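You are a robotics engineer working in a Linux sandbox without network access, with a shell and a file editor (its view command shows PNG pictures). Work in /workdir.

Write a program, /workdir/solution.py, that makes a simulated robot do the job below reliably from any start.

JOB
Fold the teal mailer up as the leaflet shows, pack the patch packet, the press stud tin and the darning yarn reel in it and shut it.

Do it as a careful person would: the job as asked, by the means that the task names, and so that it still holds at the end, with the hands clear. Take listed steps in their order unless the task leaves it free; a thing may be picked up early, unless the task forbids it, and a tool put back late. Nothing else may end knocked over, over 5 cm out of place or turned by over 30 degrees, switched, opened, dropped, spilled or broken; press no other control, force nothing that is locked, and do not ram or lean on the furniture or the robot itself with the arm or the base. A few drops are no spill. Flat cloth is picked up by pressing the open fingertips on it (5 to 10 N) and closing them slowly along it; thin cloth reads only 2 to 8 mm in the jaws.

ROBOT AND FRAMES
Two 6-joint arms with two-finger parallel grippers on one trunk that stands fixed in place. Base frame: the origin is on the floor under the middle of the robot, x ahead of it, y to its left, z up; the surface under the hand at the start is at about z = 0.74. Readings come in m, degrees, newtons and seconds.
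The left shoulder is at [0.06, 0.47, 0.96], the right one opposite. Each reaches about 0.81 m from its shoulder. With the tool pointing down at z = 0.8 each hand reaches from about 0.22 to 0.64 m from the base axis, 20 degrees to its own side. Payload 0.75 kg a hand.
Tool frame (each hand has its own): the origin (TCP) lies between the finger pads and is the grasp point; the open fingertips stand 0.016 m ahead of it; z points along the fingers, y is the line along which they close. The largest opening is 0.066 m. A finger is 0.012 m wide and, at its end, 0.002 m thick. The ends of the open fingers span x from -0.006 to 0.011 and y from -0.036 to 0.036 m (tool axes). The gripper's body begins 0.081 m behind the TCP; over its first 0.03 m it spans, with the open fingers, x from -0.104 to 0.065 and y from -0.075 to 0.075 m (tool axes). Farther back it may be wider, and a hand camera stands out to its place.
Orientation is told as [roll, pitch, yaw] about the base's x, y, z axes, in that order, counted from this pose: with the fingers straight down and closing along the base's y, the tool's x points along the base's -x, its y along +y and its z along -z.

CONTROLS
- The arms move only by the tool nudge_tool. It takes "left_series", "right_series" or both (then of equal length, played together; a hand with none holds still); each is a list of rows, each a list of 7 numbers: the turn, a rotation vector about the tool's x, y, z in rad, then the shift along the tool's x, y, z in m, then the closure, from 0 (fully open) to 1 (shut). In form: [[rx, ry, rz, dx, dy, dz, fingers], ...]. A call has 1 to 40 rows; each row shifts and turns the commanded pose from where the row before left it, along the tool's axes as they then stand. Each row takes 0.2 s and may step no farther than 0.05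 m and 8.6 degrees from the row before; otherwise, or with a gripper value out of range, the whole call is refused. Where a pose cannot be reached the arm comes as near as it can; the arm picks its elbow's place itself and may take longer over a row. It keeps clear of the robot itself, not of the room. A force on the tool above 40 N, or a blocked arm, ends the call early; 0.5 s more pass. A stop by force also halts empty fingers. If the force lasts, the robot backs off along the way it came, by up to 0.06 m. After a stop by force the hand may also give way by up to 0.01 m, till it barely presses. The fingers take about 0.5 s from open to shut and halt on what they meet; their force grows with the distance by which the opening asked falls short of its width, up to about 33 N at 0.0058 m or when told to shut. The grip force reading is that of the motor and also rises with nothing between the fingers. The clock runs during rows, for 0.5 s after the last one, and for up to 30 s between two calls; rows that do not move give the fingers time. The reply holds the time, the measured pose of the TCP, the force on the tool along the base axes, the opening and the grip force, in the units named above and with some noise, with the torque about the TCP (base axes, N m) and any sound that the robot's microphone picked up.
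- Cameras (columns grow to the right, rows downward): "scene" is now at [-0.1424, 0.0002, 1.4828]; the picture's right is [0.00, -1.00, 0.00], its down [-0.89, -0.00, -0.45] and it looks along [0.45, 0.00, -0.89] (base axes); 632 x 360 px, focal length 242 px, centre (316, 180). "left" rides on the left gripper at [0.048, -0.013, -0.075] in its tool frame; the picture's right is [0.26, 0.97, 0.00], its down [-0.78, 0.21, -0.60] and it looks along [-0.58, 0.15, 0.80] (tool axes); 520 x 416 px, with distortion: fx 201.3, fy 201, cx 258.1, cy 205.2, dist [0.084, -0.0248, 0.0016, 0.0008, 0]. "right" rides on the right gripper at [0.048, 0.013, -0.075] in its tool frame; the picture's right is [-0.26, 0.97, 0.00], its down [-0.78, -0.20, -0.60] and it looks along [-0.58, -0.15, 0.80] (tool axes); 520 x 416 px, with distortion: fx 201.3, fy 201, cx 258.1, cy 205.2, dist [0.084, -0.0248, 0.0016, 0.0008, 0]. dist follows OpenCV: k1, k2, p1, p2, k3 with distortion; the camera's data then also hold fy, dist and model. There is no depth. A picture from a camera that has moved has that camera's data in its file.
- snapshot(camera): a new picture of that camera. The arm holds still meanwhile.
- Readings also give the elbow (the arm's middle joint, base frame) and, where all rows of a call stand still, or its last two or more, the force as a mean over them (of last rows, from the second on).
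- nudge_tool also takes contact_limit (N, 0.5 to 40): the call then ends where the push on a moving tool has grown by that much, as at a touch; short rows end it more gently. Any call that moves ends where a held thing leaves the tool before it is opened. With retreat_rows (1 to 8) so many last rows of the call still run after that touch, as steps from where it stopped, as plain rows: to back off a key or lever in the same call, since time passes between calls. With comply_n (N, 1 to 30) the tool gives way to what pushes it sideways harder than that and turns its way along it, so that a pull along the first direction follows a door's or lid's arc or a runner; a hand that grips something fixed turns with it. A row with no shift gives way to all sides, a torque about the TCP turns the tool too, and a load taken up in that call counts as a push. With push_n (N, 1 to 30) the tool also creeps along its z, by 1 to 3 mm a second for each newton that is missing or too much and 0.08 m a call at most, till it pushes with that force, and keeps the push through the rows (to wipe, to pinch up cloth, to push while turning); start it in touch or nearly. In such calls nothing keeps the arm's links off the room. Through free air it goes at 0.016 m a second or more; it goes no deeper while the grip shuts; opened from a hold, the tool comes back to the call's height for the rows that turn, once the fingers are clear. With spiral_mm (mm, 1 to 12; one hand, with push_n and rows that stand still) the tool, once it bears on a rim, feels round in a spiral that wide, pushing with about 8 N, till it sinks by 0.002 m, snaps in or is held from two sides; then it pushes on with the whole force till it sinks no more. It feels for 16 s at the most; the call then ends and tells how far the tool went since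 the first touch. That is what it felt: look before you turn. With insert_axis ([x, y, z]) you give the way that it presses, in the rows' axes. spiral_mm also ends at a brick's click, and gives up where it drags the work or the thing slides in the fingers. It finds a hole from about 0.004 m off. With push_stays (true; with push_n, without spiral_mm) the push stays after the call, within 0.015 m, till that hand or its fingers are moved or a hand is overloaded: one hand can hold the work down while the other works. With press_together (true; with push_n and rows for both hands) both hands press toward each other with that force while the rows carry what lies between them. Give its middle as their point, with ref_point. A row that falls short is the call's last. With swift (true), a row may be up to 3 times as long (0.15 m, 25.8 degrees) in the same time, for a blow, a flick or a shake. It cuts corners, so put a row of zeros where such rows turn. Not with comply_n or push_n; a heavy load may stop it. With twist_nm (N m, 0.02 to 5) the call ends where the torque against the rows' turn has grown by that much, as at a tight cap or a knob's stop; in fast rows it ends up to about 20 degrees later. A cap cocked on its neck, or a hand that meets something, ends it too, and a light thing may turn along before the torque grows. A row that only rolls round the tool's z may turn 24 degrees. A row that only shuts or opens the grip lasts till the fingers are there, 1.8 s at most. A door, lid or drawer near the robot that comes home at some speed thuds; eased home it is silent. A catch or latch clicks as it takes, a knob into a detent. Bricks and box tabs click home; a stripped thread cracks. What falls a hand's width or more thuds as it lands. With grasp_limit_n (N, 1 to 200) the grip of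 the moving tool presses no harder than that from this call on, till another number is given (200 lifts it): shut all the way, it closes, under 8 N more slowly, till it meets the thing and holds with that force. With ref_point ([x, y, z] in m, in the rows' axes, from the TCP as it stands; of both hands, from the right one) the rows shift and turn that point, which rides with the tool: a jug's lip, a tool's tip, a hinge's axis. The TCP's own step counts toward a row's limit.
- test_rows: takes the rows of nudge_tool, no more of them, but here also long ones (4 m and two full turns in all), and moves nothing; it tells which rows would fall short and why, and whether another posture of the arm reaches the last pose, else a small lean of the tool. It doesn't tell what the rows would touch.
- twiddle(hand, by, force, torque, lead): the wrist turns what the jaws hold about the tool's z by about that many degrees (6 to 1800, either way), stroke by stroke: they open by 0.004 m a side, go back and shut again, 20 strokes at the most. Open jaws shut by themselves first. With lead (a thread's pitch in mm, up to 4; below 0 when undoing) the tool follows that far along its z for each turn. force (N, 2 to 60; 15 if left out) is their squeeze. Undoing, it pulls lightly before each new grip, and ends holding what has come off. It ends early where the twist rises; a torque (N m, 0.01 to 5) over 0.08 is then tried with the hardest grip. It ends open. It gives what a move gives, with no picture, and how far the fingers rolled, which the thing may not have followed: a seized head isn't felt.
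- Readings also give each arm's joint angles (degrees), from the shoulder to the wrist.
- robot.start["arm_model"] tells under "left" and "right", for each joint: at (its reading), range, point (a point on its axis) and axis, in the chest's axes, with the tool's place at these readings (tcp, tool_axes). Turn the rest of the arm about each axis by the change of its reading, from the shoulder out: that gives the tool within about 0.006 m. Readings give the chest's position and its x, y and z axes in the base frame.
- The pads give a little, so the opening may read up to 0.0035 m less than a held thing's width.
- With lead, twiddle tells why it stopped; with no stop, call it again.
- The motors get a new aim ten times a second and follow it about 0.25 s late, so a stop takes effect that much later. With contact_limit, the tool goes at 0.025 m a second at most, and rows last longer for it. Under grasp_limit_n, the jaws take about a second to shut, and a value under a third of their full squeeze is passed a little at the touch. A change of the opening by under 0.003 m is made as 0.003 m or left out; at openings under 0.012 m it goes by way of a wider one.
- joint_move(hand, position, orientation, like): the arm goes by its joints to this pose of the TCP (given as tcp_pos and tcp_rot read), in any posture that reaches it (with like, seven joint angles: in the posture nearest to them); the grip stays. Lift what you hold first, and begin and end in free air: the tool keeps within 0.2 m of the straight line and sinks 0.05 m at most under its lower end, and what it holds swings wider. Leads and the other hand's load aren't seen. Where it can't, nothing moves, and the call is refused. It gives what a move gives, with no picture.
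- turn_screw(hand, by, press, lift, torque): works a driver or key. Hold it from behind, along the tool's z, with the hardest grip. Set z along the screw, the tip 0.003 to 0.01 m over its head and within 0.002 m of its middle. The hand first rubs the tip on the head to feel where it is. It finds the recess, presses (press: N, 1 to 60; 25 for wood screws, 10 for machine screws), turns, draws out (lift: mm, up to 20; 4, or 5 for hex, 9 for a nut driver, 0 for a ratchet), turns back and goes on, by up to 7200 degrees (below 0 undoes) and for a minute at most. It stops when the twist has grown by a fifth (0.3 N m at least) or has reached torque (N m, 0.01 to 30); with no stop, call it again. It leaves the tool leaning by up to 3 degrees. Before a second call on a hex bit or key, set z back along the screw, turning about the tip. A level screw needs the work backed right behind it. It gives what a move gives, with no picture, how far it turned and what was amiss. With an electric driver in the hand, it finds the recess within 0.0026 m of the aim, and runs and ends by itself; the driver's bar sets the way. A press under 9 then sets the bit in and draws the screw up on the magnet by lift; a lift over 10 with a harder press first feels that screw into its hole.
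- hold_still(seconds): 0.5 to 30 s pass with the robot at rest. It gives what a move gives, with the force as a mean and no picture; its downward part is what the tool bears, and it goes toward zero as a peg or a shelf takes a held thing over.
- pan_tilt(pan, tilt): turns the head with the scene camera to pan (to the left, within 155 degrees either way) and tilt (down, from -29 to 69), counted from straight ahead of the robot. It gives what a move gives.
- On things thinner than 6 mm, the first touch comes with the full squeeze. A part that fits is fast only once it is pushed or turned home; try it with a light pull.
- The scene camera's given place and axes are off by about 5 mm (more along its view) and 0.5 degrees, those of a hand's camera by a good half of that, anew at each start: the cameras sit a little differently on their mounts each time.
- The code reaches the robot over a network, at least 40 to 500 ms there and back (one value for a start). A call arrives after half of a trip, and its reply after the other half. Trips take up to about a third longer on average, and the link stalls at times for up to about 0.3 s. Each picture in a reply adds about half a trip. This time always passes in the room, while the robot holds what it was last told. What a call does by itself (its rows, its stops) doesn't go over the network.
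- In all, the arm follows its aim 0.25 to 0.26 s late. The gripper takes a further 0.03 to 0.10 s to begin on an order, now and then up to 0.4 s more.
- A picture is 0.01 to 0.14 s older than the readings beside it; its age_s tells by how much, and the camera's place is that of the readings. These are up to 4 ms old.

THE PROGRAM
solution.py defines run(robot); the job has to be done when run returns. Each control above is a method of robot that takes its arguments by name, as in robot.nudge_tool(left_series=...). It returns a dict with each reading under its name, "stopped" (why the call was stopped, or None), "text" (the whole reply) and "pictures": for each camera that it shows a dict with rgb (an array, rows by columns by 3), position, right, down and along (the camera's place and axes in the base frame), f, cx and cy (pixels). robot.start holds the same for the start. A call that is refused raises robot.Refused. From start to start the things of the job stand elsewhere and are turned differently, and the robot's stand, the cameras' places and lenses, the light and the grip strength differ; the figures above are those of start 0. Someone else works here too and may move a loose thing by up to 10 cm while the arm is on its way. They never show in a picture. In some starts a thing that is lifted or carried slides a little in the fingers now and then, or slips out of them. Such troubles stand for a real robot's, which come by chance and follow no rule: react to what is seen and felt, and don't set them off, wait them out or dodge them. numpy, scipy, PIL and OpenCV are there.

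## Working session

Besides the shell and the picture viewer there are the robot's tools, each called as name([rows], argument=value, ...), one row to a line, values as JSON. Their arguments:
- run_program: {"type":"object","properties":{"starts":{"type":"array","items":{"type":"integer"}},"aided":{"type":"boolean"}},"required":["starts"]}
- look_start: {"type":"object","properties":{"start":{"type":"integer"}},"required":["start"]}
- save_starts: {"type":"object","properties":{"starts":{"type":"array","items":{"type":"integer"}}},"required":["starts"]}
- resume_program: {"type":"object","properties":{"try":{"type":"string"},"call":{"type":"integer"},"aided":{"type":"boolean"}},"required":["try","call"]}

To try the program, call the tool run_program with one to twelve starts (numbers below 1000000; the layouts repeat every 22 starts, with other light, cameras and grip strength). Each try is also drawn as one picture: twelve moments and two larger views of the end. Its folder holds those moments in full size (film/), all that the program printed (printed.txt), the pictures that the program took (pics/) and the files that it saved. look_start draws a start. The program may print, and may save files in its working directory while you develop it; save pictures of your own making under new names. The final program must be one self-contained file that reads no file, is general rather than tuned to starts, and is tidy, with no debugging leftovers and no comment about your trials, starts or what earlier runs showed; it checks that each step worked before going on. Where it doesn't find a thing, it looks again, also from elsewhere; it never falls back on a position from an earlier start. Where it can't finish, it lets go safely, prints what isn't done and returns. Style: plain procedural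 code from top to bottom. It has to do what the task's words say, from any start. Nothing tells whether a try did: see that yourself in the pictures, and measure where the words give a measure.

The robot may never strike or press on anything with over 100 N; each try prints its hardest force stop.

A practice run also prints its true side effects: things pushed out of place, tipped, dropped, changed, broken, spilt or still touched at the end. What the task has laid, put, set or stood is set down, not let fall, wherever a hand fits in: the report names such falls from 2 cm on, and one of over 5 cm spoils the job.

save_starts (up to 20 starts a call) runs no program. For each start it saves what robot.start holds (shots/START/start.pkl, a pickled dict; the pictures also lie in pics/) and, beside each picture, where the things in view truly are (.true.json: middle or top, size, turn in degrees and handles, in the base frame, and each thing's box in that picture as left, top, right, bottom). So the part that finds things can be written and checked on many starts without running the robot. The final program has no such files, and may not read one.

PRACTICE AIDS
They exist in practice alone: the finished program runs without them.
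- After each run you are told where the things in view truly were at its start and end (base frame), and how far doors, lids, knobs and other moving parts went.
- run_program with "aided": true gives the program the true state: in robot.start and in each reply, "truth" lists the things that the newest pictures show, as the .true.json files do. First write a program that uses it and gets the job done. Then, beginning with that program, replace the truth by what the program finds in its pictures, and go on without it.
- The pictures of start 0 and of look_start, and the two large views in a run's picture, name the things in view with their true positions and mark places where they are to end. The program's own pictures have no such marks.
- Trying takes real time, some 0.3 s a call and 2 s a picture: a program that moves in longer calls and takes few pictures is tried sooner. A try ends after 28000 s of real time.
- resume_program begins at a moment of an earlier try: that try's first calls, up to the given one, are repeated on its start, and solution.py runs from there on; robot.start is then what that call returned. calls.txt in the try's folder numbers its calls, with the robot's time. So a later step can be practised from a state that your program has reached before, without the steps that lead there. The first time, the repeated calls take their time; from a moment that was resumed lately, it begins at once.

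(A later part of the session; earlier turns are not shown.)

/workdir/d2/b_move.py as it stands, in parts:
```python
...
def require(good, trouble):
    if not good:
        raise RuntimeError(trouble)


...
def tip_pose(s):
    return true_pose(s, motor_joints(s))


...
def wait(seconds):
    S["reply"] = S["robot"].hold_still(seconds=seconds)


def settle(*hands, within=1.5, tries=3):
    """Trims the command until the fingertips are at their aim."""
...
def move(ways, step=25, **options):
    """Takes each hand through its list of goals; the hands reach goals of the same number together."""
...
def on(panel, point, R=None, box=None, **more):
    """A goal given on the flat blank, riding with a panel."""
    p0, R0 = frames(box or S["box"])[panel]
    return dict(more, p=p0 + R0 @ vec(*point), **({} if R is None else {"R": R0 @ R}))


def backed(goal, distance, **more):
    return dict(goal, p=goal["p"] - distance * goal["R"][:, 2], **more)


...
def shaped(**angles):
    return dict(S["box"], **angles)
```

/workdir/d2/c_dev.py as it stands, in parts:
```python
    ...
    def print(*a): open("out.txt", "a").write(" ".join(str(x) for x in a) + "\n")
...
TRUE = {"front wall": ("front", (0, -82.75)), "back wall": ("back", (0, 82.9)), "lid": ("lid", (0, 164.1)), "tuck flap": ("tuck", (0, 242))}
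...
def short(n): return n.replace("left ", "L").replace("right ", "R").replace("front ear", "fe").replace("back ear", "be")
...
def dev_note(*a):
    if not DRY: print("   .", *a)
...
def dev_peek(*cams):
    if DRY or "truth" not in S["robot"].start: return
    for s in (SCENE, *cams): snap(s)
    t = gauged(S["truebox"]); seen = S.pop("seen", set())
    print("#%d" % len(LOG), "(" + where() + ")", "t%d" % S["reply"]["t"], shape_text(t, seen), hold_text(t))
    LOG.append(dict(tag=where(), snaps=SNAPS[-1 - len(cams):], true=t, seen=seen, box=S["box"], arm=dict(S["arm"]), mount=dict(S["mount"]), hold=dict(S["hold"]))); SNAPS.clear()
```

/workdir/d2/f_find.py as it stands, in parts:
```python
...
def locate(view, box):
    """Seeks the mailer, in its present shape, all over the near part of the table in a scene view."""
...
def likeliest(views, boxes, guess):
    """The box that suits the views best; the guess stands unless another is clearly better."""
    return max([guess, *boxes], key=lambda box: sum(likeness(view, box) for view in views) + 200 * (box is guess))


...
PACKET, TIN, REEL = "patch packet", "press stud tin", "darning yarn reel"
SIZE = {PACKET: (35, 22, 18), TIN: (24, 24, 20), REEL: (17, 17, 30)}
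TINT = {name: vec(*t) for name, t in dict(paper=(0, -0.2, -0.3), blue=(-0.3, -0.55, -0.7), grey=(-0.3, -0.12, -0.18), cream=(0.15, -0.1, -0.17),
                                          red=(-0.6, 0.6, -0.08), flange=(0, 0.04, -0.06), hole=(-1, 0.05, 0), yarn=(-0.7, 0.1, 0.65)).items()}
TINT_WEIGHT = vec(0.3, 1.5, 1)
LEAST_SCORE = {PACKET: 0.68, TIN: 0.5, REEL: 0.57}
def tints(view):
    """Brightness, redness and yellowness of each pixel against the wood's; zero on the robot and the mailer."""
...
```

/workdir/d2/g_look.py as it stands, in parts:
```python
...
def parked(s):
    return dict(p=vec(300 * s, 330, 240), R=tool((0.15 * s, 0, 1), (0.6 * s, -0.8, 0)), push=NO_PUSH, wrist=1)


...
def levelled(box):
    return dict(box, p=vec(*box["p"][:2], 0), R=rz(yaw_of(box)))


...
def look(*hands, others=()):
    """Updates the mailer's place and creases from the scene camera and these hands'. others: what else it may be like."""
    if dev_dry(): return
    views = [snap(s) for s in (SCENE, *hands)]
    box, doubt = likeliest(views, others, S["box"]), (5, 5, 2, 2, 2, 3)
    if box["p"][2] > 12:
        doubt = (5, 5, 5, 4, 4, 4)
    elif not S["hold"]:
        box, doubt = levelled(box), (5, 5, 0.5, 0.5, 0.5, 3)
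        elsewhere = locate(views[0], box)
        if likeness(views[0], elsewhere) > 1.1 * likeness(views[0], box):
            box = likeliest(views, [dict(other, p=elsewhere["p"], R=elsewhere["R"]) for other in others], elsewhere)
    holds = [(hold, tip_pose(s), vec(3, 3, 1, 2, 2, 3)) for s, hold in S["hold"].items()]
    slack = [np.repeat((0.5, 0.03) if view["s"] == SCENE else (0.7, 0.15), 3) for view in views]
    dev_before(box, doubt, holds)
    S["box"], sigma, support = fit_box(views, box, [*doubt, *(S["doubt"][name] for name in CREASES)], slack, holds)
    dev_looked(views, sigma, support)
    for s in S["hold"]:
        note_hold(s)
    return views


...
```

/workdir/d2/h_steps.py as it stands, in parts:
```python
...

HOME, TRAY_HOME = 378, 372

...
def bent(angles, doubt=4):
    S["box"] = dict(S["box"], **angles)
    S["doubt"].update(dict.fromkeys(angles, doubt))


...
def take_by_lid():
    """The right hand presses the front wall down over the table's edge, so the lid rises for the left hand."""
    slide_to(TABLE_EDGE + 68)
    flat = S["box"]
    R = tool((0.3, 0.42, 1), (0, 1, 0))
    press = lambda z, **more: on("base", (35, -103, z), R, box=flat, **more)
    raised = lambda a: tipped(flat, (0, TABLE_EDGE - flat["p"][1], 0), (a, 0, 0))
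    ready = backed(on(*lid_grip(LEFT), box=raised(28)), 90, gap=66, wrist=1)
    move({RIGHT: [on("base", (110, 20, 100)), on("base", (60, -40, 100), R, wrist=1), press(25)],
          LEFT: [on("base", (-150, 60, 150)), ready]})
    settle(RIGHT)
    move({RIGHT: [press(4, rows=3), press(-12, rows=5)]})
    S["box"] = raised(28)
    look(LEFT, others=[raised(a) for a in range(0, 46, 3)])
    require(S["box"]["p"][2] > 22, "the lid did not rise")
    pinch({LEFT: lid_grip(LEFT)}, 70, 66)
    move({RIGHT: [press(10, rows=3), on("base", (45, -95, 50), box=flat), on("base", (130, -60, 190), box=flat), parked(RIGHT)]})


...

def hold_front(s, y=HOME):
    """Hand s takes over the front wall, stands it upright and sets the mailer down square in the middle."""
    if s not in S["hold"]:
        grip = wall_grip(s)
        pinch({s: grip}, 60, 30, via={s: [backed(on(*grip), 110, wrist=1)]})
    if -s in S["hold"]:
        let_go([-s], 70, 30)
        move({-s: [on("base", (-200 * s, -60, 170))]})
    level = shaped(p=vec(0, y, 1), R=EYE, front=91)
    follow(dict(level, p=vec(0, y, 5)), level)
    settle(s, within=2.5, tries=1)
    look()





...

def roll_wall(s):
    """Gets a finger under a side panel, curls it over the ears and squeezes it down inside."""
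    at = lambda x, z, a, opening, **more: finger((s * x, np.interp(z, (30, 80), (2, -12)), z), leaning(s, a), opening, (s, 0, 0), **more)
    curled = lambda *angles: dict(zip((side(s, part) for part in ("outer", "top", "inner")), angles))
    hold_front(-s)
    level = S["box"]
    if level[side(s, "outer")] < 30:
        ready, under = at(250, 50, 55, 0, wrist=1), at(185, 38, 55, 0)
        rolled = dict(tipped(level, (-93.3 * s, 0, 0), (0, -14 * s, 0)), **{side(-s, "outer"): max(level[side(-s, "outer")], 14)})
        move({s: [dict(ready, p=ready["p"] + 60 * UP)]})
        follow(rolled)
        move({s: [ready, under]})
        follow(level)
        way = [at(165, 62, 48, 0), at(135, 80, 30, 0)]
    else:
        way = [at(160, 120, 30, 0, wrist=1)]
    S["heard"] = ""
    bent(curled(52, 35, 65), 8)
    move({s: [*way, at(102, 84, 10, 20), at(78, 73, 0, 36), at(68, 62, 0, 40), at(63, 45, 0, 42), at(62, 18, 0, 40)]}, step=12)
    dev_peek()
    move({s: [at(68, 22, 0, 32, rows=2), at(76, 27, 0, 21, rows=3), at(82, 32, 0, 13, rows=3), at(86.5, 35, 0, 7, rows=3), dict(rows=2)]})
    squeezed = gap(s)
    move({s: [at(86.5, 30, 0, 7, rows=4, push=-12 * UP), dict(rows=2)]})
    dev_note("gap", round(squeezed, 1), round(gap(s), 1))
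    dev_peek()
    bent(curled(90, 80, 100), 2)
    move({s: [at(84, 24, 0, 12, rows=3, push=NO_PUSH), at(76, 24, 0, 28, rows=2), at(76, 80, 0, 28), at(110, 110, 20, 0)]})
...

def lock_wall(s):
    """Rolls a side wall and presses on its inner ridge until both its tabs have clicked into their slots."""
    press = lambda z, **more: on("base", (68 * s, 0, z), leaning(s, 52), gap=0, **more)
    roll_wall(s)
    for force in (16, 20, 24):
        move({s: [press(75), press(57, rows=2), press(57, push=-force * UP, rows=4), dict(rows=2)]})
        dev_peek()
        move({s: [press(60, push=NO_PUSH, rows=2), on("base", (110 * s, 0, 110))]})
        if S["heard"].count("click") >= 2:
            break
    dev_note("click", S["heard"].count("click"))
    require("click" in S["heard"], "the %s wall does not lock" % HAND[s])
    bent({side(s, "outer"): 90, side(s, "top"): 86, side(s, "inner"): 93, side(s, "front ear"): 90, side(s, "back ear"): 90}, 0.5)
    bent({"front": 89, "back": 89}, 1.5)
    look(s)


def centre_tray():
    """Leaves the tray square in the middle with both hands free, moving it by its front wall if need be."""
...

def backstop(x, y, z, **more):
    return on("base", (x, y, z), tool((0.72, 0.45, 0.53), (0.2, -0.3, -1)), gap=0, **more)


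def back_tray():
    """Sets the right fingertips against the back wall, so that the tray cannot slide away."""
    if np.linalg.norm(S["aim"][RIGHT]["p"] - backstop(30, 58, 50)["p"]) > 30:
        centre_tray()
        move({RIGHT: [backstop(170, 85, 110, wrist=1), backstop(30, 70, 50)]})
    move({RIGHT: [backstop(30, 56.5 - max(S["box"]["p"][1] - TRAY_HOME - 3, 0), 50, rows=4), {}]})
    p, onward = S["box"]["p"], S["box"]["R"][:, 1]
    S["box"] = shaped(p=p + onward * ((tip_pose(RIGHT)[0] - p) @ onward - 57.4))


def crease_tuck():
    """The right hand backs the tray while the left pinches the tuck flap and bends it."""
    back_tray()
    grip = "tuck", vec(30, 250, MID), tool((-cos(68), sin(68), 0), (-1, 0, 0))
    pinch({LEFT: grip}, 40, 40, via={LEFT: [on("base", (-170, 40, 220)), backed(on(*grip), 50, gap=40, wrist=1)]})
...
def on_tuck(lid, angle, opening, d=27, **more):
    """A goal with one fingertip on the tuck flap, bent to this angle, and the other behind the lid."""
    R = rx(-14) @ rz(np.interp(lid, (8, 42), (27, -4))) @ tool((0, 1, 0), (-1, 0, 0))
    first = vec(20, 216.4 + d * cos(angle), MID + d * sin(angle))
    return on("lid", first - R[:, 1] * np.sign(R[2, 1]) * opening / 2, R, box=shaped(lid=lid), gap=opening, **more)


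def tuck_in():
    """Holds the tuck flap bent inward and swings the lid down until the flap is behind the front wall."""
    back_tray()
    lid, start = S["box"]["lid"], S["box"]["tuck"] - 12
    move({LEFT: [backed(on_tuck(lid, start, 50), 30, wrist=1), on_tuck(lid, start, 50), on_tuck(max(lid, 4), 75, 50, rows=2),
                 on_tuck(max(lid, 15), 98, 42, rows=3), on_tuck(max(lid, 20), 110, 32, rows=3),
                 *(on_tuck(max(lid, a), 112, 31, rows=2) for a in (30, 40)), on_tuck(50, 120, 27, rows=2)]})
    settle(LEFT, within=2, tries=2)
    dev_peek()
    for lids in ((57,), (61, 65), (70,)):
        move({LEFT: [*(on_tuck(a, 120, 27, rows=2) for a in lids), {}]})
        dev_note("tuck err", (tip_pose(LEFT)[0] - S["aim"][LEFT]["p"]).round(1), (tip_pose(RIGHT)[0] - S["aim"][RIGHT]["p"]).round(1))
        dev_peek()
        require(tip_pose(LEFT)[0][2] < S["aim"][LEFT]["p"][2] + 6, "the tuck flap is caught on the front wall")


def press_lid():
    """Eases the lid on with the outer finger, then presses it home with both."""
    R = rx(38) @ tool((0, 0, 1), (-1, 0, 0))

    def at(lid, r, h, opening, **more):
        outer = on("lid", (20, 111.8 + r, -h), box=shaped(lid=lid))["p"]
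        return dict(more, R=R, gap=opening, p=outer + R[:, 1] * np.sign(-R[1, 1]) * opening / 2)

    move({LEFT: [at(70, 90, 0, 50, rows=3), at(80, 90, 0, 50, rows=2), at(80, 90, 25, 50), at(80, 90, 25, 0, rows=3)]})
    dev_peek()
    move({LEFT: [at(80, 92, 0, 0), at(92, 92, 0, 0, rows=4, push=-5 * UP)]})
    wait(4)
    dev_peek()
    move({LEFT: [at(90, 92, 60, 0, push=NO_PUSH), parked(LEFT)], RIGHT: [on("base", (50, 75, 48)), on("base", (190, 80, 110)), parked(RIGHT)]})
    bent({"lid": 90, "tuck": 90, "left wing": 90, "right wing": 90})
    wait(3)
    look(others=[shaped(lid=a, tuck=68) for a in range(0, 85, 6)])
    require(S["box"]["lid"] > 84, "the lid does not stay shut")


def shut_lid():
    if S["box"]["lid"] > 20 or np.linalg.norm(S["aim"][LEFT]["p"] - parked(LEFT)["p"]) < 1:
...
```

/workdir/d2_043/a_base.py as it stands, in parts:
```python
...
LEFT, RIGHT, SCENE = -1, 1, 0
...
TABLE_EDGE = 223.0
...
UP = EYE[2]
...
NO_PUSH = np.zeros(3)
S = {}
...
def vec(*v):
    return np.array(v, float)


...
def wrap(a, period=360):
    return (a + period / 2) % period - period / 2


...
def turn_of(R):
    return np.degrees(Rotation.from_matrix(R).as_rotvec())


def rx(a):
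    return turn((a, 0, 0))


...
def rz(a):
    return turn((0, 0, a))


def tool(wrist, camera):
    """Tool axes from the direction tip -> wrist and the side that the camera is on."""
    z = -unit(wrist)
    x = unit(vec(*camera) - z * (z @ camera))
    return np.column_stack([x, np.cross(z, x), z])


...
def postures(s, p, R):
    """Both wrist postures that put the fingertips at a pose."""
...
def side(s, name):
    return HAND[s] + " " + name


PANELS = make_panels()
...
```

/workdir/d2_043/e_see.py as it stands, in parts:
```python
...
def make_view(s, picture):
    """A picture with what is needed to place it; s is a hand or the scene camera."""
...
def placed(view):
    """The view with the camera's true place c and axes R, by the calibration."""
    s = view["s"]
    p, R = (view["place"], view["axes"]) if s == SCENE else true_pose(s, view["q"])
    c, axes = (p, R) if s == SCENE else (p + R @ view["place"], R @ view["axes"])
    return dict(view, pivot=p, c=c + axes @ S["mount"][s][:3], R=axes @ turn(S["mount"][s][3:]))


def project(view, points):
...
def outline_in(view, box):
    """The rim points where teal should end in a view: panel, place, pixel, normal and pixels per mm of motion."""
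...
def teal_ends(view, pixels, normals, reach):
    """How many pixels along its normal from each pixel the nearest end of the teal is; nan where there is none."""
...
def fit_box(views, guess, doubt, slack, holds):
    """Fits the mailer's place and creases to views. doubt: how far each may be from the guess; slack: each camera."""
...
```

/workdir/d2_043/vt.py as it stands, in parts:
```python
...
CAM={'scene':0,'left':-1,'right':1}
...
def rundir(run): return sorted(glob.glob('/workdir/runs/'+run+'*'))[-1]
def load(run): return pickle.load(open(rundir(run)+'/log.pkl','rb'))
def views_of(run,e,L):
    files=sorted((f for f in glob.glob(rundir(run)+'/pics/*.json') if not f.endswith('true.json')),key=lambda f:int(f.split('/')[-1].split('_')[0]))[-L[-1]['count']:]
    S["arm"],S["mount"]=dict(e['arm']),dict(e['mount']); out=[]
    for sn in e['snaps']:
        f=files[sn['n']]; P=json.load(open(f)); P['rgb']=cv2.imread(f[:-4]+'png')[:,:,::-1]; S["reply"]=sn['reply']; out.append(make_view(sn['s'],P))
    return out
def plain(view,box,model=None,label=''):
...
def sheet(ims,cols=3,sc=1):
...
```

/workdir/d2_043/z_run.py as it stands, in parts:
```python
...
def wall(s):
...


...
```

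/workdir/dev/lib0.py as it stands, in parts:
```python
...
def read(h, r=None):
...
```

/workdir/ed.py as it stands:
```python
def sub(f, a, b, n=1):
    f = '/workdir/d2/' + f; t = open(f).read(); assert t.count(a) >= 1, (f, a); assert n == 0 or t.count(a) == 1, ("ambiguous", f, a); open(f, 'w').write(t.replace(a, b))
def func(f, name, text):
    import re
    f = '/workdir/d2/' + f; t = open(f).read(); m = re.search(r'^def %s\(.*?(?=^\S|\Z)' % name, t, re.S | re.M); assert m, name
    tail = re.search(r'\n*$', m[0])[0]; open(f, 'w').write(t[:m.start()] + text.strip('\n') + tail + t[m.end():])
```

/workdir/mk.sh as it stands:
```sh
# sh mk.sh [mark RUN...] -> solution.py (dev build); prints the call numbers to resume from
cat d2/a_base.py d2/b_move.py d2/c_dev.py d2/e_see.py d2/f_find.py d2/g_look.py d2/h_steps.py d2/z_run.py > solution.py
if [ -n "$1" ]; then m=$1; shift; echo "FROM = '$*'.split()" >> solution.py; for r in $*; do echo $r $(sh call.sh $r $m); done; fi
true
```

```bash
cd /workdir && cat d2/vt.py; cat lv.py; cat d2/t3.py; cat d2/fake.py
```

```text
import pickle,glob,sys,time
dry=True
for f in ('a_base','b_move','c_dev','e_see','f_find'): exec(open('/workdir/d2/%s.py'%f).read())
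S["arm"]={s:np.zeros(12) for s in HAND}
S["mount"]={s:np.zeros(6) for s in (-1,0,1)}
CAM={'scene':0,'left':-1,'right':1}
import json
def rundir(run): return sorted(glob.glob('/workdir/runs/'+run+'*'))[-1]
def load(run): return pickle.load(open(rundir(run)+'/log.pkl','rb'))
def views_of(run,e,L):
    files=sorted((f for f in glob.glob(rundir(run)+'/pics/*.json') if not f.endswith('true.json')),key=lambda f:int(f.split('/')[-1].split('_')[0]))[-L[-1]['count']:]
    S["arm"],S["mount"]=dict(e['arm']),dict(e['mount']); out=[]
    for sn in e['snaps']:
        f=files[sn['n']]; P=json.load(open(f)); P['rgb']=cv2.imread(f[:-4]+'png')[:,:,::-1]; S["reply"]=sn['reply']; out.append(make_view(sn['s'],P))
    return out
def plain(view,box,model=None,label=''):
    k=4 if view['s']==0 else 2; im=(255*(np.ascontiguousarray(view['rgb'][:,:,::-1])/255.)**0.8).astype(np.uint8); im=cv2.resize(im,None,fx=k,fy=k,interpolation=cv2.INTER_CUBIC)
    if model:
        for n,(p0,R0) in frames(model).items():
            Q=np.c_[PANELS[n][3],np.full(len(PANELS[n][3]),1.4)]@R0.T+p0
            if ((Q-view['c'])@view['R'][:,2]>5).all(): cv2.polylines(im,[((project(view,Q)+.5)*k).astype(np.int32)],True,(0,0,255))
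    if view['s']==0:
        c=project(view,box['p']+[0,30,40])*k; im=cv2.getRectSubPix(im,(650,520),(float(c[0]),float(c[1])))
    else: im=im[::-1,::-1]
    im=cv2.resize(np.ascontiguousarray(im),(520,416),interpolation=cv2.INTER_AREA); cv2.putText(im,label,(4,16),0,0.5,(0,255,255),1); return im
def view_of(e):
    S["reply"]=e.get('reply',e); return make_view(CAM[e['cam']],e['pic'])
def overlay(view,box,reach=6,label='',k=None):
    im=np.ascontiguousarray(view['rgb'][:,:,::-1]); im=(255*(im/255.)**0.8).astype(np.uint8); k=k or (4 if view['s']==0 else 1)
    im=cv2.resize(im,None,fx=k,fy=k,interpolation=cv2.INTER_CUBIC)
    panel,points,pixels,normals,gain=outline_in(view,box); off=teal_ends(view,pixels,normals,np.clip(reach*np.linalg.norm(gain,axis=1),2,50))
    f=lambda p:tuple(int(round(a*16)) for a in (p+0.5)*k-0.5)
    for p,n,o in zip(pixels,normals,off):
        cv2.circle(im,f(p),20,(0,0,255) if np.isfinite(o) else (255,0,255),-1,shift=4)
        if np.isfinite(o): cv2.line(im,f(p),f(p+n*o),(0,255,255),1,shift=4)
    if view['s']==0:
        c=(project(view,box['p']+[0,40,30])*k).astype(int); im=cv2.getRectSubPix(im,(650,520),(float(c[0]),float(c[1])))
    else: im=im[::-1,::-1]
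    im=cv2.resize(np.ascontiguousarray(im),(520,416),interpolation=cv2.INTER_AREA); cv2.putText(im,label,(4,16),0,0.5,(0,255,255),1); return im
def sheet(ims,cols=3,sc=1):
    cols=min(cols,len(ims)); ims=list(ims)
    while len(ims)%cols: ims.append(ims[0]*0)
    im=np.vstack([np.hstack(ims[i:i+cols]) for i in range(0,len(ims),cols)]); cv2.imwrite('/workdir/v/a.png',cv2.resize(im,None,fx=sc,fy=sc,interpolation=cv2.INTER_AREA))
# python3 lv.py RUN idx... [c=cols] [s=scale] [o: overlay estimate] [t: overlay truth] -> v/a.png ; idx may be f3 for a film frame
import sys
exec(open('/workdir/d2/vt.py').read())
a=sys.argv[1:]; L=load(a[0]); cols=3; sc=1.0; ov=None; ims=[]
for x in a[1:]:
    if x.startswith('c='): cols=int(x[2:])
    elif x.startswith('s='): sc=float(x[2:])
    elif x in 'ot': ov={'o':'box','t':'true'}[x]
for x in a[1:]:
    if x[0]=='f': ims.append(cv2.resize(cv2.imread(sorted(glob.glob(rundir(a[0])+'/film/*'))[int(x[1:])]),(520,416)))
    if not x[0].isdigit(): continue
    i,_,j=x.partition('.'); e=L[int(i)]
    for k,v in enumerate(views_of(a[0],e,L)):
        if j and str(k) not in j: continue
        ims.append(plain(v,e['box'],e.get(ov) if ov else None,"%s %s"%(i,e['tag'])))
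sheet(ims,cols,sc)
# regression of thing finding on the saved starts
exec(open('/workdir/d2/vt.py').read())
def dev_note(*a): S["last"]=a
for n in range(20):
    st=pickle.load(open('/workdir/shots/%d/start.pkl'%n,'rb')); S["reply"]=st; v=make_view(0,st["pictures"]["scene"])
    T=json.load(open(glob.glob('/workdir/shots/%d/pics/*scene*.true.json'%n)[0])); T=T if isinstance(T,list) else [x for x in T.values() if isinstance(x,list)][0]
    T={t['name']:t for t in T}; o=''
    for name in SIZE:
        r=find_in(v,name,vec(0,440,0),(480,220)); a=S["last"]
        o+=' | %.2f %s'%(a[3], '%3.0f'%np.linalg.norm((a[4]-to_table(T[name]['centre']))[:2]) if name in T else 'hid')
    print(n,o)
# python3 d2/fake.py [file]: runs the program on a fake robot whose world is the program's own belief (catches Python errors)
import sys, os, pickle
src = open(sys.argv[1] if len(sys.argv) > 1 else '/workdir/solution.py').read(); os.makedirs('/tmp/fake', exist_ok=True); os.chdir('/tmp/fake'); open('out.txt', 'w')
exec(src)
ITEM = {PACKET: [vec(-230, 400, 0), 70], TIN: [vec(250, 330, 0), 0], REEL: [vec(221, 505, 0), 0]}
class Fake:
    class Refused(Exception): pass
    def __init__(self):
        self.start = pickle.load(open('/workdir/shots/6/start.pkl', 'rb')); self.start["truth"] = []; self.r = dict(self.start, text=""); self.held = {}
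        S["reply"] = self.start; self.mount = {}
        for s in HAND:
            P = self.start["pictures"][HAND[s]]; p, R = pose_read(s)
            self.mount[s] = (R.T @ (to_table(P["position"]) - p), R.T @ TO_TABLE @ np.column_stack([P[k] for k in ("right", "down", "along")]))
    def nudge_tool(self, left_series=None, right_series=None, **kw):
        self.r = dict(self.r, t=self.r["t"] + 0.2 * len(left_series or right_series) + 0.8, stopped=None, text="t: click")
        for s in HAND:
            q = S["joints"][s]; p, R = fk(s, q); h = HAND[s]; g = max(S["aim"][s]["gap"], 2.2)
            if s in self.held and g < 20:
                ITEM[self.held[s]][0] = p * (1, 1, 0)
            self.held.pop(s, 0)
            for n, (c, _) in ITEM.items():
                if np.linalg.norm((c - p)[:2]) < 8 and g < 20: g = 2 * SIZE[n][1] - 1.3; self.held[s] = n
            self.r[h + "_tcp_pos"] = TO_TABLE.T @ (p - TIP * R[:, 2] + TABLE_Z * UP) / 1000
            self.r[h + "_tcp_rot"] = Rotation.from_matrix(TO_TABLE.T @ R @ np.diag([-1., 1, -1])).as_euler("xyz", degrees=True)
            self.r[h + "_joint angles"] = np.insert(q, 2, 0); self.r[h + "_finger_gap"] = g / 1000
        return self.r
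    def joint_move(self, **kw): return self.r
    def pan_tilt(self, **kw): return self.r
    def hold_still(self, seconds): return self.r
    def snapshot(self, camera):
        P = dict(self.start["pictures"][camera]); s = {"scene": 0, "left": -1, "right": 1}[camera]
        if s:
            p, R = fk(s, S["joints"][s]); c, A = p + R @ self.mount[s][0], TO_TABLE.T @ R @ self.mount[s][1]
            P.update(position=TO_TABLE.T @ (c + TABLE_Z * UP) / 1000, right=A[:, 0], down=A[:, 1], along=A[:, 2])
        keep = S["arm"], S["mount"]; S["arm"] = {k: 0 * v for k, v in keep[0].items()}; S["mount"] = {k: 0 * v for k, v in keep[1].items()}
        v = make_view(s, P); S["arm"], S["mount"] = keep; box = S.get("box") if "gauge" in S or S["arm"][1].any() else flat_box(20, 360, 15)
        wood = vec(200, 160, 110); im = np.zeros(P["rgb"].shape, np.uint8); im[:] = wood; base = np.log(wood + 12)
        def poly(pts, col):
            if ((pts - v["c"]) @ v["R"][:, 2] > 5).all(): cv2.fillPoly(im, [np.clip(8 * project(v, pts), -2e4, 2e4).astype(np.int32)], [float(x) for x in col], cv2.LINE_AA, 3)
        def col(k): b, r, y = TINT[k]; g = b - (r - y) / 3; return np.exp(base + (g + r, g, g - y)) - 12
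        for k, (p0, R0) in enumerate(frames(box).values()): poly(p0 + RIM[RIM_PANEL == k] @ R0.T, (40, 120, 120))
        for n, (c, yaw) in ITEM.items():
            l, w, h = SIZE[n]; ring = lambda r, z: np.array([c + (r * cos(a), r * sin(a), z) for a in range(0, 360, 15)])
            rect = lambda y0, y1, z: c + np.array([(-l, y0, z), (l, y0, z), (l, y1, z), (-l, y1, z)]) @ rz(yaw).T
            for z in np.linspace(0, h, 8):
                if n == PACKET: poly(rect(-w, w, z), col("grey"))
                elif n == TIN: poly(ring(w, z), col("red" if z > 11 else "grey"))
                else: poly(ring(15.5 if 2 < z < 27 else w, z), col("yarn" if 2 < z < 27 else "flange"))
            if n == PACKET: poly(rect(-w, w, h), col("paper")); poly(rect(-w, -9.3, h), col("blue"))
            if n == TIN: poly(ring(21.3, h), col("cream"))
        F = frames(box); back = lambda p: TO_TABLE.T @ (p + TABLE_Z * UP) / 1000
        truth = [dict(name="teal mailer " + k, now=box[n], centre=back(F[n][0] + F[n][1] @ vec(*c, MID))) for k, (n, c) in globals().get("TRUE", {}).items()] + [dict(name=n, centre=back(c), yaw=y, tilt=0) for n, (c, y) in ITEM.items()]
        return dict(pictures={camera: dict(P, rgb=im)}, truth=truth, text="", stopped=None)
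def require(good, trouble):
    if not good: print("REQUIRE", trouble)
run(Fake())
os.system("wc -l out.txt; grep -A9 Traceback out.txt; grep -e REQUIRE -e find -e yaw out.txt; tail -n 2 out.txt | cut -c1-200")
```

```bash
cd /workdir && cat > d2/t4.py <<'E'
# offsets of the seen outline against the TRUE box, per panel/edge, scene camera
exec(open('/workdir/d2/vt.py').read())
import collections
acc=collections.defaultdict(list)
for d in sorted(glob.glob('/workdir/runs/045*')):
    run=d.split('/')[-1]; L=load(run)
    for i,e in enumerate(L):
        if e.get("tag")=="centre_tray" and "true" in e and abs(e["true"]["left wing"])<5:
            v=views_of(run,e,L)[0]; t=e["true"]
            panel,points,pixels,normals,gain=outline_in(v,t); off=teal_ends(v,pixels,normals,np.full(len(panel),3.0))
            row=collections.defaultdict(list)
            for k,n,o in zip(panel,normals,off):
                key=(short(list(PANELS)[k]),'RDLU'[int(np.round(np.degrees(np.arctan2(n[1],n[0]))/90))%4])
                if np.isfinite(o): row[key].append(o)
            print(run[4:],i,' '.join('%s%s:%+.2f(%d)'%(k[0],k[1],np.median(o),len(o)) for k,o in sorted(row.items()) if len(o)>5)); break
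E
python3 d2/t4.py
```

```text
start0 46 LtopL:-0.26(20) LwingD:-0.28(10) LwingU:+0.33(10) RtopR:-0.14(20) RwingD:-0.34(10) RwingR:-0.13(6) RwingU:+0.32(9) baseD:-0.49(36) frontD:-0.49(36) frontL:-0.03(10) frontR:-0.13(10) tuckL:-0.05(8) tuckR:-0.09(8) tuckU:+0.39(26)
start13 46 LtopL:-0.11(19) LwingD:-0.35(10) LwingL:-0.15(6) LwingU:+0.30(10) RtopR:-0.18(20) RwingD:-0.33(10) RwingR:-0.19(6) RwingU:+0.35(10) baseD:-0.63(36) frontD:-0.64(36) frontL:+0.01(9) frontR:-0.16(9) tuckL:-0.10(8) tuckR:-0.07(8) tuckU:+0.46(26)
start17 49 LtopL:-0.07(20) LwingD:-0.29(10) LwingL:-0.17(6) LwingU:+0.29(10) RtopR:-0.08(20) RwingD:-0.09(10) RwingR:-0.13(6) RwingU:+0.23(10) baseD:-0.48(36) frontD:-0.49(36) frontL:+0.10(10) frontR:+0.00(11) tuckL:-0.07(8) tuckR:+0.00(8) tuckU:+0.26(26)
start2 48 LtopL:-0.11(20) LwingD:-0.36(10) LwingU:+0.31(9) RtopR:-0.03(20) RwingD:-0.16(10) RwingU:+0.17(10) baseD:-0.40(36) frontD:-0.37(36) frontL:+0.01(9) frontR:+0.30(10) tuckL:-0.11(8) tuckR:+0.05(8) tuckU:+0.16(26)
start4 48 LtopL:-0.11(19) LwingD:-0.41(10) LwingL:-0.26(6) LwingU:+0.49(9) RtopR:-0.11(19) RwingD:-0.40(10) RwingR:-0.06(6) RwingU:+0.46(9) baseD:-0.50(37) frontD:-0.50(36) frontL:+0.05(9) frontR:+0.02(9) tuckL:-0.15(8) tuckR:-0.01(8) tuckU:+0.54(26)
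start7 53 LtopL:-0.20(20) LwingD:-0.05(10) LwingL:-0.05(6) LwingU:-0.07(10) RtopR:-0.28(20) RwingD:-0.12(10) RwingR:-0.03(6) RwingU:-0.02(10) baseD:-0.53(36) frontD:-0.54(36) frontL:-0.14(10) frontR:-0.06(10) tuckL:-0.03(8) tuckR:-0.09(8) tuckU:-0.14(26)
start9 56 LtopL:-0.24(20) LwingD:-0.41(10) LwingU:+0.12(10) RtopR:-0.23(20) RwingD:-0.39(10) RwingR:-0.20(6) RwingU:+0.09(10) baseD:-0.73(36) frontD:-0.73(36) frontL:-0.13(9) frontR:-0.27(9) tuckL:-0.13(8) tuckR:-0.22(8) tuckU:-0.06(26)
```

```bash
cd /workdir && cat > d2/t5.py <<'E'
# refit of logged looks with other priors
exec(open('/workdir/d2/vt.py').read())
import collections
acc=collections.defaultdict(list)
def yaw_of(box): return np.degrees(np.arctan2(box["R"][1, 0], box["R"][0, 0]))
for d in sorted(glob.glob('/workdir/runs/045*')):
    run=d.split('/')[-1]; L=load(run)
    for i,e in enumerate(L):
        if "guess" in e and "true" in e and e["holds"] and e["tag"] in ("hold_front","roll_wall","lock_wall"):
            V=views_of(run,e,L); t=e["true"]; g=e["guess"]; lev=dict(g,p=g["p"]*(1,1,0),R=rz(yaw_of(g)))
            slack=[np.repeat((0.5, 0.03) if v["s"] == SCENE else (0.7, 0.15), 3) for v in V]
            out={"old":e["box"]}
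            out["tight"]=fit_box(V,lev,[5,5,.6,.5,.5,3]+e["doubt"][6:],slack,e["holds"])[0]
            V2=[dict(v,centre=v["centre"]-(0,0.4)) if v["s"]==0 else v for v in V]
            out["tight+b"]=fit_box(V2,lev,[5,5,.6,.5,.5,3]+e["doubt"][6:],slack,e["holds"])[0]
            out["old+b"]=fit_box(V2,g,e["doubt"],slack,e["holds"])[0]
            for k,b in out.items(): acc[e["tag"],k].append(np.r_[b["p"]-t["p"],turn_of(b["R"]@t["R"].T),b["back"]-t["back"]])
            acc[e["tag"],"truth"].append(np.r_[0,0,t["p"][2],turn_of(t["R"])[:2],0,0])
for k,a in sorted(acc.items()):
    a=np.array(a); print(k,len(a),'mean',a.mean(0),'sd',a.std(0),'max',abs(a).max(0))
E
python3 d2/t5.py
```

```text
('hold_front', 'old') 58 mean [-0.  -0.3  1.6 -1.2  0.   0.1  0.5] sd [0.4 0.5 0.6 0.6 0.2 0.2 0.5] max [1.7 1.2 3.  2.8 0.5 0.8 1.8]
('hold_front', 'old+b') 58 mean [-0.1 -1.   0.8 -1.2  0.1  0.2  0.5] sd [0.4 0.5 0.6 0.6 0.2 0.2 0.5] max [1.6 1.9 2.1 3.  0.5 0.7 1.8]
('hold_front', 'tight') 58 mean [-0.1  0.5 -0.  -0.4  0.   0.1  0.1] sd [0.5 0.5 0.4 0.3 0.2 0.2 0.6] max [1.9 1.8 1.5 1.  0.7 0.6 2.6]
('hold_front', 'tight+b') 58 mean [-0.1 -0.4 -0.2 -0.4  0.   0.1  0.3] sd [0.5 0.6 0.4 0.3 0.2 0.2 0.5] max [1.7 1.5 1.6 1.  0.7 0.8 1.7]
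('hold_front', 'truth') 58 mean [0.  0.  0.4 0.1 0.  0.  0. ] sd [0.  0.  0.4 0.3 0.2 0.  0. ] max [0.  0.  1.9 1.1 0.8 0.  0. ]
('lock_wall', 'old') 14 mean [ 0.  -0.1  1.5 -0.6  0.2  0.2  0.5] sd [0.6 0.4 0.9 0.4 0.2 0.2 0.5] max [0.8 0.8 2.7 1.2 0.4 0.5 1.2]
('lock_wall', 'old+b') 14 mean [ 0.1 -0.4  0.6 -0.5  0.2  0.2  0.4] sd [0.7 0.5 0.9 0.4 0.2 0.1 0.5] max [1.  1.1 2.  1.2 0.5 0.5 1. ]
('lock_wall', 'tight') 14 mean [-0.   0.3  0.1 -0.2  0.2  0.2  0.3] sd [0.8 0.5 0.6 0.1 0.2 0.1 0.4] max [1.  1.6 1.7 0.5 0.4 0.5 0.9]
('lock_wall', 'tight+b') 14 mean [ 0.  -0.2 -0.1 -0.2  0.2  0.2  0.2] sd [0.9 0.4 0.5 0.2 0.2 0.1 0.4] max [1.1 0.8 1.7 0.5 0.4 0.5 0.8]
('lock_wall', 'truth') 14 mean [0.  0.  0.4 0.1 0.1 0.  0. ] sd [0.  0.  0.7 0.1 0.4 0.  0. ] max [0.  0.  2.7 0.3 1.5 0.  0. ]
('roll_wall', 'old') 16 mean [-0.1  0.3  1.2 -0.9  0.2  0.1  0.6] sd [0.7 0.4 1.2 0.3 0.1 0.2 0.6] max [1.  1.  3.9 1.5 0.4 0.5 1.5]
('roll_wall', 'old+b') 16 mean [-0.1  0.   0.4 -0.5  0.2  0.2  0.4] sd [0.7 0.4 1.1 0.3 0.2 0.2 0.5] max [1.  1.  2.9 0.9 0.5 0.5 1.1]
('roll_wall', 'tight') 16 mean [-0.1  0.7 -0.  -0.3  0.2  0.1  0.3] sd [0.8 0.4 0.5 0.2 0.1 0.2 0.4] max [1.3 1.6 1.3 0.5 0.4 0.4 0.8]
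('roll_wall', 'tight+b') 16 mean [-0.1  0.3 -0.2 -0.2  0.2  0.1  0.2] sd [0.8 0.4 0.5 0.2 0.1 0.2 0.4] max [1.3 1.1 1.5 0.5 0.4 0.4 0.7]
('roll_wall', 'truth') 16 mean [0.  0.  0.3 0.1 0.1 0.  0. ] sd [0.  0.  0.5 0.2 0.2 0.  0. ] max [0.  0.  2.1 0.5 0.9 0.  0. ]
```

```bash
cd /workdir && cp -r d2 d2_045 && python3 - <<'E'
exec(open('ed.py').read())
sub('g_look.py','''    box, doubt = likeliest(views, others, S["box"]), (5, 5, 2, 2, 2, 3)
    if box["p"][2] > 12:
        doubt = (5, 5, 5, 4, 4, 4)
    elif not S["hold"]:
        box, doubt = levelled(box), (5, 5, 0.5, 0.5, 0.5, 3)
        elsewhere = locate(views[0], box)
''','''    box, doubt = likeliest(views, others, S["box"]), (5, 5, 5, 4, 4, 4)
    if box["p"][2] < 3.5:
        box, doubt = levelled(box), (5, 5, 0.5, 0.5, 0.5, 3)
    if box["p"][2] < 3.5 and not S["hold"]:
        elsewhere = locate(views[0], box)
''')
sub('h_steps.py','HOME, TRAY_HOME = 378, 372','HOME, TRAY_HOME, BRINK = 378, 372, TABLE_EDGE + 72')
sub('h_steps.py','TABLE_EDGE + 68','BRINK',0)
sub('h_steps.py','(35, -103, z)','(35, -102, z)')
sub('h_steps.py','press(-12, rows=5)','press(-10, rows=5)')
sub('h_steps.py','''    level = S["box"]
    if level[side(s, "outer")] < 30:''','''    level = S["box"]
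    if s == RIGHT:
        stand_back_wall()
        level = S["box"]
    if level[side(s, "outer")] < 30:''')
sub('h_steps.py','''    else:
        way = [at(160, 120, 30, 0, wrist=1)]
''','''    else:
        way = [at(150, 120, 45, 60, wrist=1), at(105, 78, 45, 60), at(80, 80, 30, 46), at(72, 72, 12, 34)]
''')
sub('h_steps.py','''        way = [at(165, 62, 48, 0), at(135, 80, 30, 0)]''','''        way = [at(165, 62, 48, 0), at(135, 80, 30, 0), at(102, 84, 10, 20), at(78, 73, 0, 36)]''')
sub('h_steps.py','''[*way, at(102, 84, 10, 20), at(78, 73, 0, 36), at(68, 62, 0, 40)''','''[*way, at(68, 62, 0, 40)''')
sub('h_steps.py','''def backstop(x, y, z, **more):
    return on("base", (x, y, z), tool((0.72, 0.45, 0.53), (0.2, -0.3, -1)), gap=0, **more)


''','')
sub('h_steps.py','''def roll_wall(s):''','''def backstop(x, y, z, **more):
    return on("base", (x, y, z), tool((0.72, 0.45, 0.53), (0.2, -0.3, -1)), gap=0, **more)


def stand_back_wall():
    """Nudges the back wall upright, so that its ears leave room under the side walls' tops."""
    move({RIGHT: [backstop(210, 80, 110, wrist=1), backstop(110, 85, 45), backstop(75, 72, 42), backstop(75, 53, 42, rows=4), dict(rows=3)]})
    dev_peek()
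    move({RIGHT: [backstop(75, 72, 42, rows=6), backstop(110, 85, 45), backstop(210, 80, 110)]})
    look()


def roll_wall(s):''')
func('h_steps.py','back_tray','''
def back_tray():
    """Sets the right fingertips against the back wall, so that the tray cannot slide away."""
    if np.linalg.norm(S["aim"][RIGHT]["p"] - backstop(30, 58, 50)["p"]) > 30:
        centre_tray()
        move({RIGHT: [backstop(170, 85, 110, wrist=1), backstop(30, 70, 50)]})
    move({RIGHT: [backstop(30, 56.5 - max(S["box"]["p"][1] - TRAY_HOME - 3, 0), 50, rows=4), {}]})
    note_backstop()


def note_backstop():
    p, onward = S["box"]["p"], S["box"]["R"][:, 1]
    S["box"] = shaped(p=p + onward * ((tip_pose(RIGHT)[0] - p) @ onward - 56.3))
''')
func('h_steps.py','tuck_in','''
def tuck_in():
    """Holds the tuck flap bent inward and swings the lid down until the flap is behind the front wall."""
    back_tray()
    lid, start = S["box"]["lid"], S["box"]["tuck"] - 12
    move({LEFT: [backed(on_tuck(lid, start, 50), 30, wrist=1), on_tuck(lid, start, 50), on_tuck(max(lid, 4), 75, 50, rows=2),
                 on_tuck(max(lid, 15), 98, 42, rows=3), on_tuck(max(lid, 20), 110, 32, rows=3),
                 *(on_tuck(max(lid, a), 112, 31, rows=2) for a in (30, 40))]})
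    for lids in ((50,), (57,), (61, 65), (70,)):
        note_backstop()
        move({LEFT: [*(on_tuck(a, 120, 27, rows=2) for a in lids), {}]})
        if lids[0] < 60:
            settle(LEFT, within=2, tries=1)
        dev_note("tuck err", (tip_pose(LEFT)[0] - S["aim"][LEFT]["p"]).round(1), (tip_pose(RIGHT)[0] - S["aim"][RIGHT]["p"]).round(1))
        dev_peek()
        require(tip_pose(LEFT)[0][2] < S["aim"][LEFT]["p"][2] + 6, "the tuck flap is caught on the front wall")
''')
func('h_steps.py','press_lid','''
def press_lid():
    """The inner finger leaves the tuck flap over the front wall, and the outer one presses the lid home."""
    R = rx(22) @ tool((0, 0, 1), (-1, 0, 0))

    def at(lid, height=0, **more):
        outer = on("lid", (20, 202, -height), box=shaped(lid=lid))["p"]
        return dict(more, R=R, gap=50, p=outer + 25 * R[:, 1] * np.sign(-R[1, 1]))

    move({LEFT: [at(70, rows=6), dict(rows=2)]})
    dev_peek()
    move({LEFT: [at(80, rows=3), at(92, rows=4, push=-5 * UP)]})
    wait(4)
    dev_peek()
    move({LEFT: [at(90, 60, push=NO_PUSH), parked(LEFT)], RIGHT: [on("base", (50, 75, 48)), on("base", (200, 80, 110))]})
    bent({"lid": 90, "tuck": 90, "left wing": 90, "right wing": 90})
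    wait(3)
    look(LEFT, RIGHT, others=[shaped(lid=a, tuck=68) for a in range(0, 85, 6)])
    move({RIGHT: [parked(RIGHT)]})
    require(S["box"]["lid"] > 84, "the lid does not stay shut")
''')
E
sh mk.sh && python3 d2/dry.py 2>&1 | awk '/== rfe/,/== rwall/' ;  python3 d2/dry.py 2>&1 | awk '/== tuck/,/== shut/'; python3 d2/dry.py | head -12
```

```text
== rfe 119
  f427-446 stand_back_wall:1151 Rbody=9(rail/Rwing@16) Rfing=-4(back@16) Rjoint=7(q1=60@12)
  f447-459 stand_back_wall:1153 Rbody=10(rail/Rwing@1) Rfing=-2(back@0) Rjoint=7(q1=60@5)
  f485-504 roll_wall:1178 hands=18(@16) Rbody=17(rail/Rinner@19) Rfing=-9(Rinner@19)
  f505-517 roll_wall:1180 hands=22(@4) Rfing=-10(Rinner@1)
  f518-523 roll_wall:1182 Rfing=-8(Rinner@3)
  f524-536 roll_wall:1186 hands=23(@6) Rfing=-1(Rbe@0)
  f537-549 lock_wall:1196 Rfing=-1(Rinner@6)
  f550-554 lock_wall:1198 Rfing=0(Rinner@0)
== rwall 156
== tuck 356
  f1264-1268 back_tray:1403 Rbody=12(rail/Rwing@3) Rfing=-2(back@3)
  f1269-1298 tuck_in:1438 hands=23(@17) Lbody=17(cam/tuck@25) Lfing=-9(tuck@27) Lreach=14
  f1305-1309 tuck_in:1443 Lplat=16
  f1310-1312 tuck_in:1443 Lplat=10
  f1313-1320 press_lid:1459 Lplat=11
  f1328-1344 press_lid:1464 Rfing=3(back@0) Rjoint=7(q1=60@2)
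== shut 382
== cal 2
  f26-31 slide_to:1015 Lfing=-2(Louter@5) Rfing=-2(Router@5)
  f32-47 slide_to:1019 Lfing=-3(Ltop@11) Rfing=-3(Router@4)
  f48-53 slide_to:1019 Lfing=-2(Louter@0) Rfing=-3(Router@3)
  f54-62 slide_to:1027 Lfing=-1(Louter@0) Rfing=-1(Router@0)
  f63-90 take_by_lid:1039 Rplat=9
  f91-98 take_by_lid:1042 Rfing=-4(front@7) Rplat=9
  f104-111 pinch:966 Lfing=0(Lwing@5)
  f112-143 take_by_lid:1047 Rbody=4(cam/base@0) Rfing=3(front@0) Rplat=9
  f144-154 take_by_front:1056 Lfing=0(Lwing@1) Ljoint=4(q1=63@10)
  f180-187 pinch:966 Rfing=0(Rfe@5)
== both 51
```

```bash
cd /workdir && python3 - <<'E'
exec(open('ed.py').read())
func('f_find.py','portrait','''
def size_of(name, lying):
    """Half length, half width and height; a round thing may lie on its side, its axis lengthwise."""
    _, radius, height = SIZE[name]
    return (height / 2, radius, 2 * radius) if lying else SIZE[name]


def portrait(name, lying, yaw, lean, step):
    """How a thing looks when a picture is laid on the level of its top; lean is the shift for each mm of depth."""
    length, width, height = SIZE[name]
    grid = np.stack(np.meshgrid(*[np.arange(-56, 57, step)] * 2), -1)
    picture = np.zeros((*grid.shape[:2], 3), np.float32)
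    for depth in np.linspace(size_of(name, lying)[2], 0, 13):
        x, y = np.moveaxis((grid - lean * depth) @ rz(yaw)[:2, :2], -1, 0)
        x, below = (depth - width, x + height / 2) if lying else (x, depth)
        r = np.where((below >= 0) & (below <= height), np.hypot(x, y), 99)
        if name == PACKET:
            inside = (abs(x) < length) & (abs(y) < width)
            parts = [(inside, "grey")] if depth else [(inside, "paper"), (inside & (y < -9.3), "blue")]
        elif name == TIN:
            parts = [(r < width, "grey"), ((r < width) & (below < 9), "red"), ((r < 21.3) & (below < 1.5), "cream")]
        else:
            end = (below < 3) | (below >= 27.5)
            parts = [(r < 15.5, "yarn"), (end & (r < width), "flange"), (end & (r < 2.6), "hole")]
        for where, colour in parts:
            picture[where] = TINT[colour] * TINT_WEIGHT
    return picture
''')
func('f_find.py','match','''
def match(view, tint, name, lying, centre, reach, step, yaws):
    """The score, place and turn of the best likeness to a thing within reach of a centre."""
    top = centre + size_of(name, lying)[2] * UP
    X, Y = np.meshgrid(*(np.arange(-r - 56, r + 57, step) for r in reach))
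    points = top + np.stack([X, Y, 0 * X], -1)
    patch = cv2.remap(tint, project(view, points).astype(np.float32), None, cv2.INTER_LINEAR)
    below = view["c"][1] + (points[..., 1] - view["c"][1]) * view["c"][2] / max(view["c"][2] - top[2], 30)
    patch[(below < TABLE_EDGE + 8) | (below > 690)] = 0
    ray = view["c"] - top
    tries = []
    for yaw in yaws if name == PACKET or lying else [0]:
        picture = portrait(name, lying, yaw, ray[:2] / max(ray[2], 30), step)
        window = cv2.dilate(picture.any(2).astype(np.float32), np.ones((2 * int(6 / step) + 1,) * 2))
        picture = cv2.GaussianBlur(picture, (0, 0), 0.9 * np.linalg.norm(ray) / view["f"][0] / step)
        energy = (picture ** 2).sum()
        there = np.maximum(cv2.matchTemplate((patch ** 2).sum(2), window, cv2.TM_CCORR), 0)
        _, score, _, at = cv2.minMaxLoc(cv2.matchTemplate(patch, picture, cv2.TM_CCORR) / np.sqrt(energy * (there + 0.1 * energy)))
        tries.append((score, centre + vec(*(step * vec(*at) - reach), 0), yaw))
    return max(tries, key=lambda t: t[0])
''')
func('f_find.py','find_in','''
def find_in(view, name, centre, reach):
    """A thing's place, turn and posture in a view, or None."""
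    tint, tries = tints(view), []
    for lying in (False,) if name == PACKET else (False, True):
        _, p, yaw = match(view, tint, name, lying, centre, reach, 2, np.arange(0, 360, 15))
        score, p, yaw = match(view, tint, name, lying, p, (10, 10), 1, yaw + np.arange(-12, 13, 2))
        dev_note("find", name, view["s"], round(score, 2), p, yaw, lying)
        tries.append((score - 0.05 * lying, dict(p=p, yaw=wrap(yaw, 180), lying=lying)))
    score, thing = max(tries, key=lambda t: t[0])
    return thing if score > LEAST_SCORE[name] - 0.12 * (max(reach) < 50) else None
''')
E
cat > d2/t6.py <<'E'
# finder on all pictures of a run that the program used for finding: python3 d2/t6.py RUN name first last
exec(open('/workdir/d2/vt.py').read())
NOTES=[]
def dev_note(*a): NOTES.append(a)
run=sys.argv[1]; name={'reel':REEL,'tin':TIN,'packet':PACKET}[sys.argv[2]]; L=load(run); d=rundir(run)
cal=[e for e in L if e.get('tag')=='cal'][-1]; S["arm"],S["mount"]=cal["arm"],cal["mount"]
files=sorted((f for f in glob.glob(d+'/pics/*.json') if not f.endswith('true.json')),key=lambda f:int(f.split('/')[-1].split('_')[0]))
print([f.split('/')[-1][:-5] for f in files[-24:]]); print(json.load(open(files[-3])).keys())
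E
python3 d2/t6.py 045_start2 reel; ls runs/045_start2/pics | tail -5
```

```text
['299_right', '303_scene', '306_scene', '317_scene', '318_scene', '320_right', '324_scene', '328_scene', '330_right', '332_right', '334_right', '335_scene', '346_scene', '347_scene', '349_right', '351_right', '353_right', '354_scene', '365_scene', '366_scene', '368_right', '370_right', '372_right', '373_scene']
dict_keys(['position', 'right', 'down', 'along', 'f', 'cx', 'cy', 'fy', 'dist', 'model', 'age_s'])
370_right.png
372_right.json
372_right.png
373_scene.json
373_scene.png
```

```bash
cd /workdir && ls runs/045_start2/pics | grep -c true; cat > d2/t6.py <<'E'
# finder on pictures of a run: python3 d2/t6.py RUN name picno... 
exec(open('/workdir/d2/vt.py').read())
NOTES=[]
def dev_note(*a): NOTES.append(a)
def pictures(run):
    L=load(run); d=rundir(run); cal=[e for e in L if e.get('tag')=='cal'][-1]; V=views_of(run,cal,L); mount={v['s']:v for v in V}
    files={int(f.split('/')[-1].split('_')[0]):f for f in glob.glob(d+'/pics/*.json') if not f.endswith('true.json')}
    def view(n):
        f=files[n]; s=CAM[f.split('_')[-1][:-5]]; P=json.load(open(f)); P['rgb']=cv2.imread(f[:-4]+'png')[:,:,::-1]; v=make_view(0,P)
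        if s==0: return v
        m=mount[s]; R=v['axes']@m['axes'].T; p=v['place']-R@m['place']
        return placed(dict(v,s=s,q=postures(s,p,R)[0],place=m['place'],axes=m['axes']))
    return files,view
if __name__=='__main__' and len(sys.argv)>2:
    name={'reel':REEL,'tin':TIN,'packet':PACKET}[sys.argv[2]]; files,view=pictures(sys.argv[1]); c=vec(0,440,0); ims=[]
    print(sorted(f.split('/')[-1][:5] for f in files.values())[-45:])
    for n in sys.argv[3:]:
        v=view(int(n)); NOTES.clear(); t=time.time(); r=find_in(v,name,c if v['s'] else vec(0,440,0),(30,30) if v['s'] else (480,220)); print(n,v['s'],[a[3:] for a in NOTES],'%.1fs'%(time.time()-t))
        if r and not v['s']: c=r['p']
        ims.append(plain(v,dict(p=c-(0,30,40))))
    sheet(ims,3,0.8)
E
python3 d2/t6.py 045_start2 reel 278 | head -1; grep "find darn" runs/045_start2/out.txt
```

```text
0
['254_s', '257_s', '258_s', '260_l', '264_s', '266_s', '267_l', '269_s', '273_s', '274_s', '275_s', '277_r', '280_s', '282_s', '283_r', '285_s', '289_s', '290_s', '291_s', '293_r', '297_s', '299_r', '303_s', '306_s', '317_s', '318_s', '320_r', '324_s', '328_s', '330_r', '332_r', '334_r', '335_s', '346_s', '347_s', '349_r', '351_r', '353_r', '354_s', '365_s', '366_s', '368_r', '370_r', '372_r', '373_s']
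   . find darning yarn reel 0 0.86 [293. 453.   0.] 0
   . find darning yarn reel 0 0.86 [293. 453.   0.] 0
   . find darning yarn reel 1 0.29 [331. 473.   0.] 0
   . find darning yarn reel 0 0.84 [384. 489.   0.] 0
   . find darning yarn reel 1 0.63 [386. 491.   0.] 0
   . find darning yarn reel 0 0.7 [386. 549.   0.] 0
   . find darning yarn reel 1 0.62 [378. 509.   0.] 0
   . find darning yarn reel 0 0.36 [190. 301.   0.] 0
   . find darning yarn reel 1 0.24 [345. 312.   0.] 0
   . find darning yarn reel 1 0.21 [442. 587.   0.] 0
   . find darning yarn reel 1 0.12 [380. 591.   0.] 0
   . find darning yarn reel 0 0.37 [194. 300.   0.] 0
   . find darning yarn reel 1 0.25 [346. 312.   0.] 0
   . find darning yarn reel 1 0.21 [442. 587.   0.] 0
   . find darning yarn reel 1 0.13 [380. 592.   0.] 0
   . find darning yarn reel 0 0.36 [192. 301.   0.] 0
   . find darning yarn reel 1 0.25 [345. 313.   0.] 0
   . find darning yarn reel 1 0.21 [444. 587.   0.] 0
   . find darning yarn reel 1 0.12 [380. 592.   0.] 0Traceback (most recent call last):
  File "/workdir/d2/t6.py", line 18, in <module>
    v=view(int(n)); NOTES.clear(); t=time.time(); r=find_in(v,name,c if v['s'] else vec(0,440,0),(30,30) if v['s'] else (480,220)); print(n,v['s'],[a[3:] for a in NOTES],'%.1fs'%(time.time()-t))
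  File "/workdir/d2/t6.py", line 9, in view
    f=files[n]; s=CAM[f.split('_')[-1][:-5]]; P=json.load(open(f)); P['rgb']=cv2.imread(f[:-4]+'png')[:,:,::-1]; v=make_view(0,P)
      ~~~~~^^^
KeyError: 278
```

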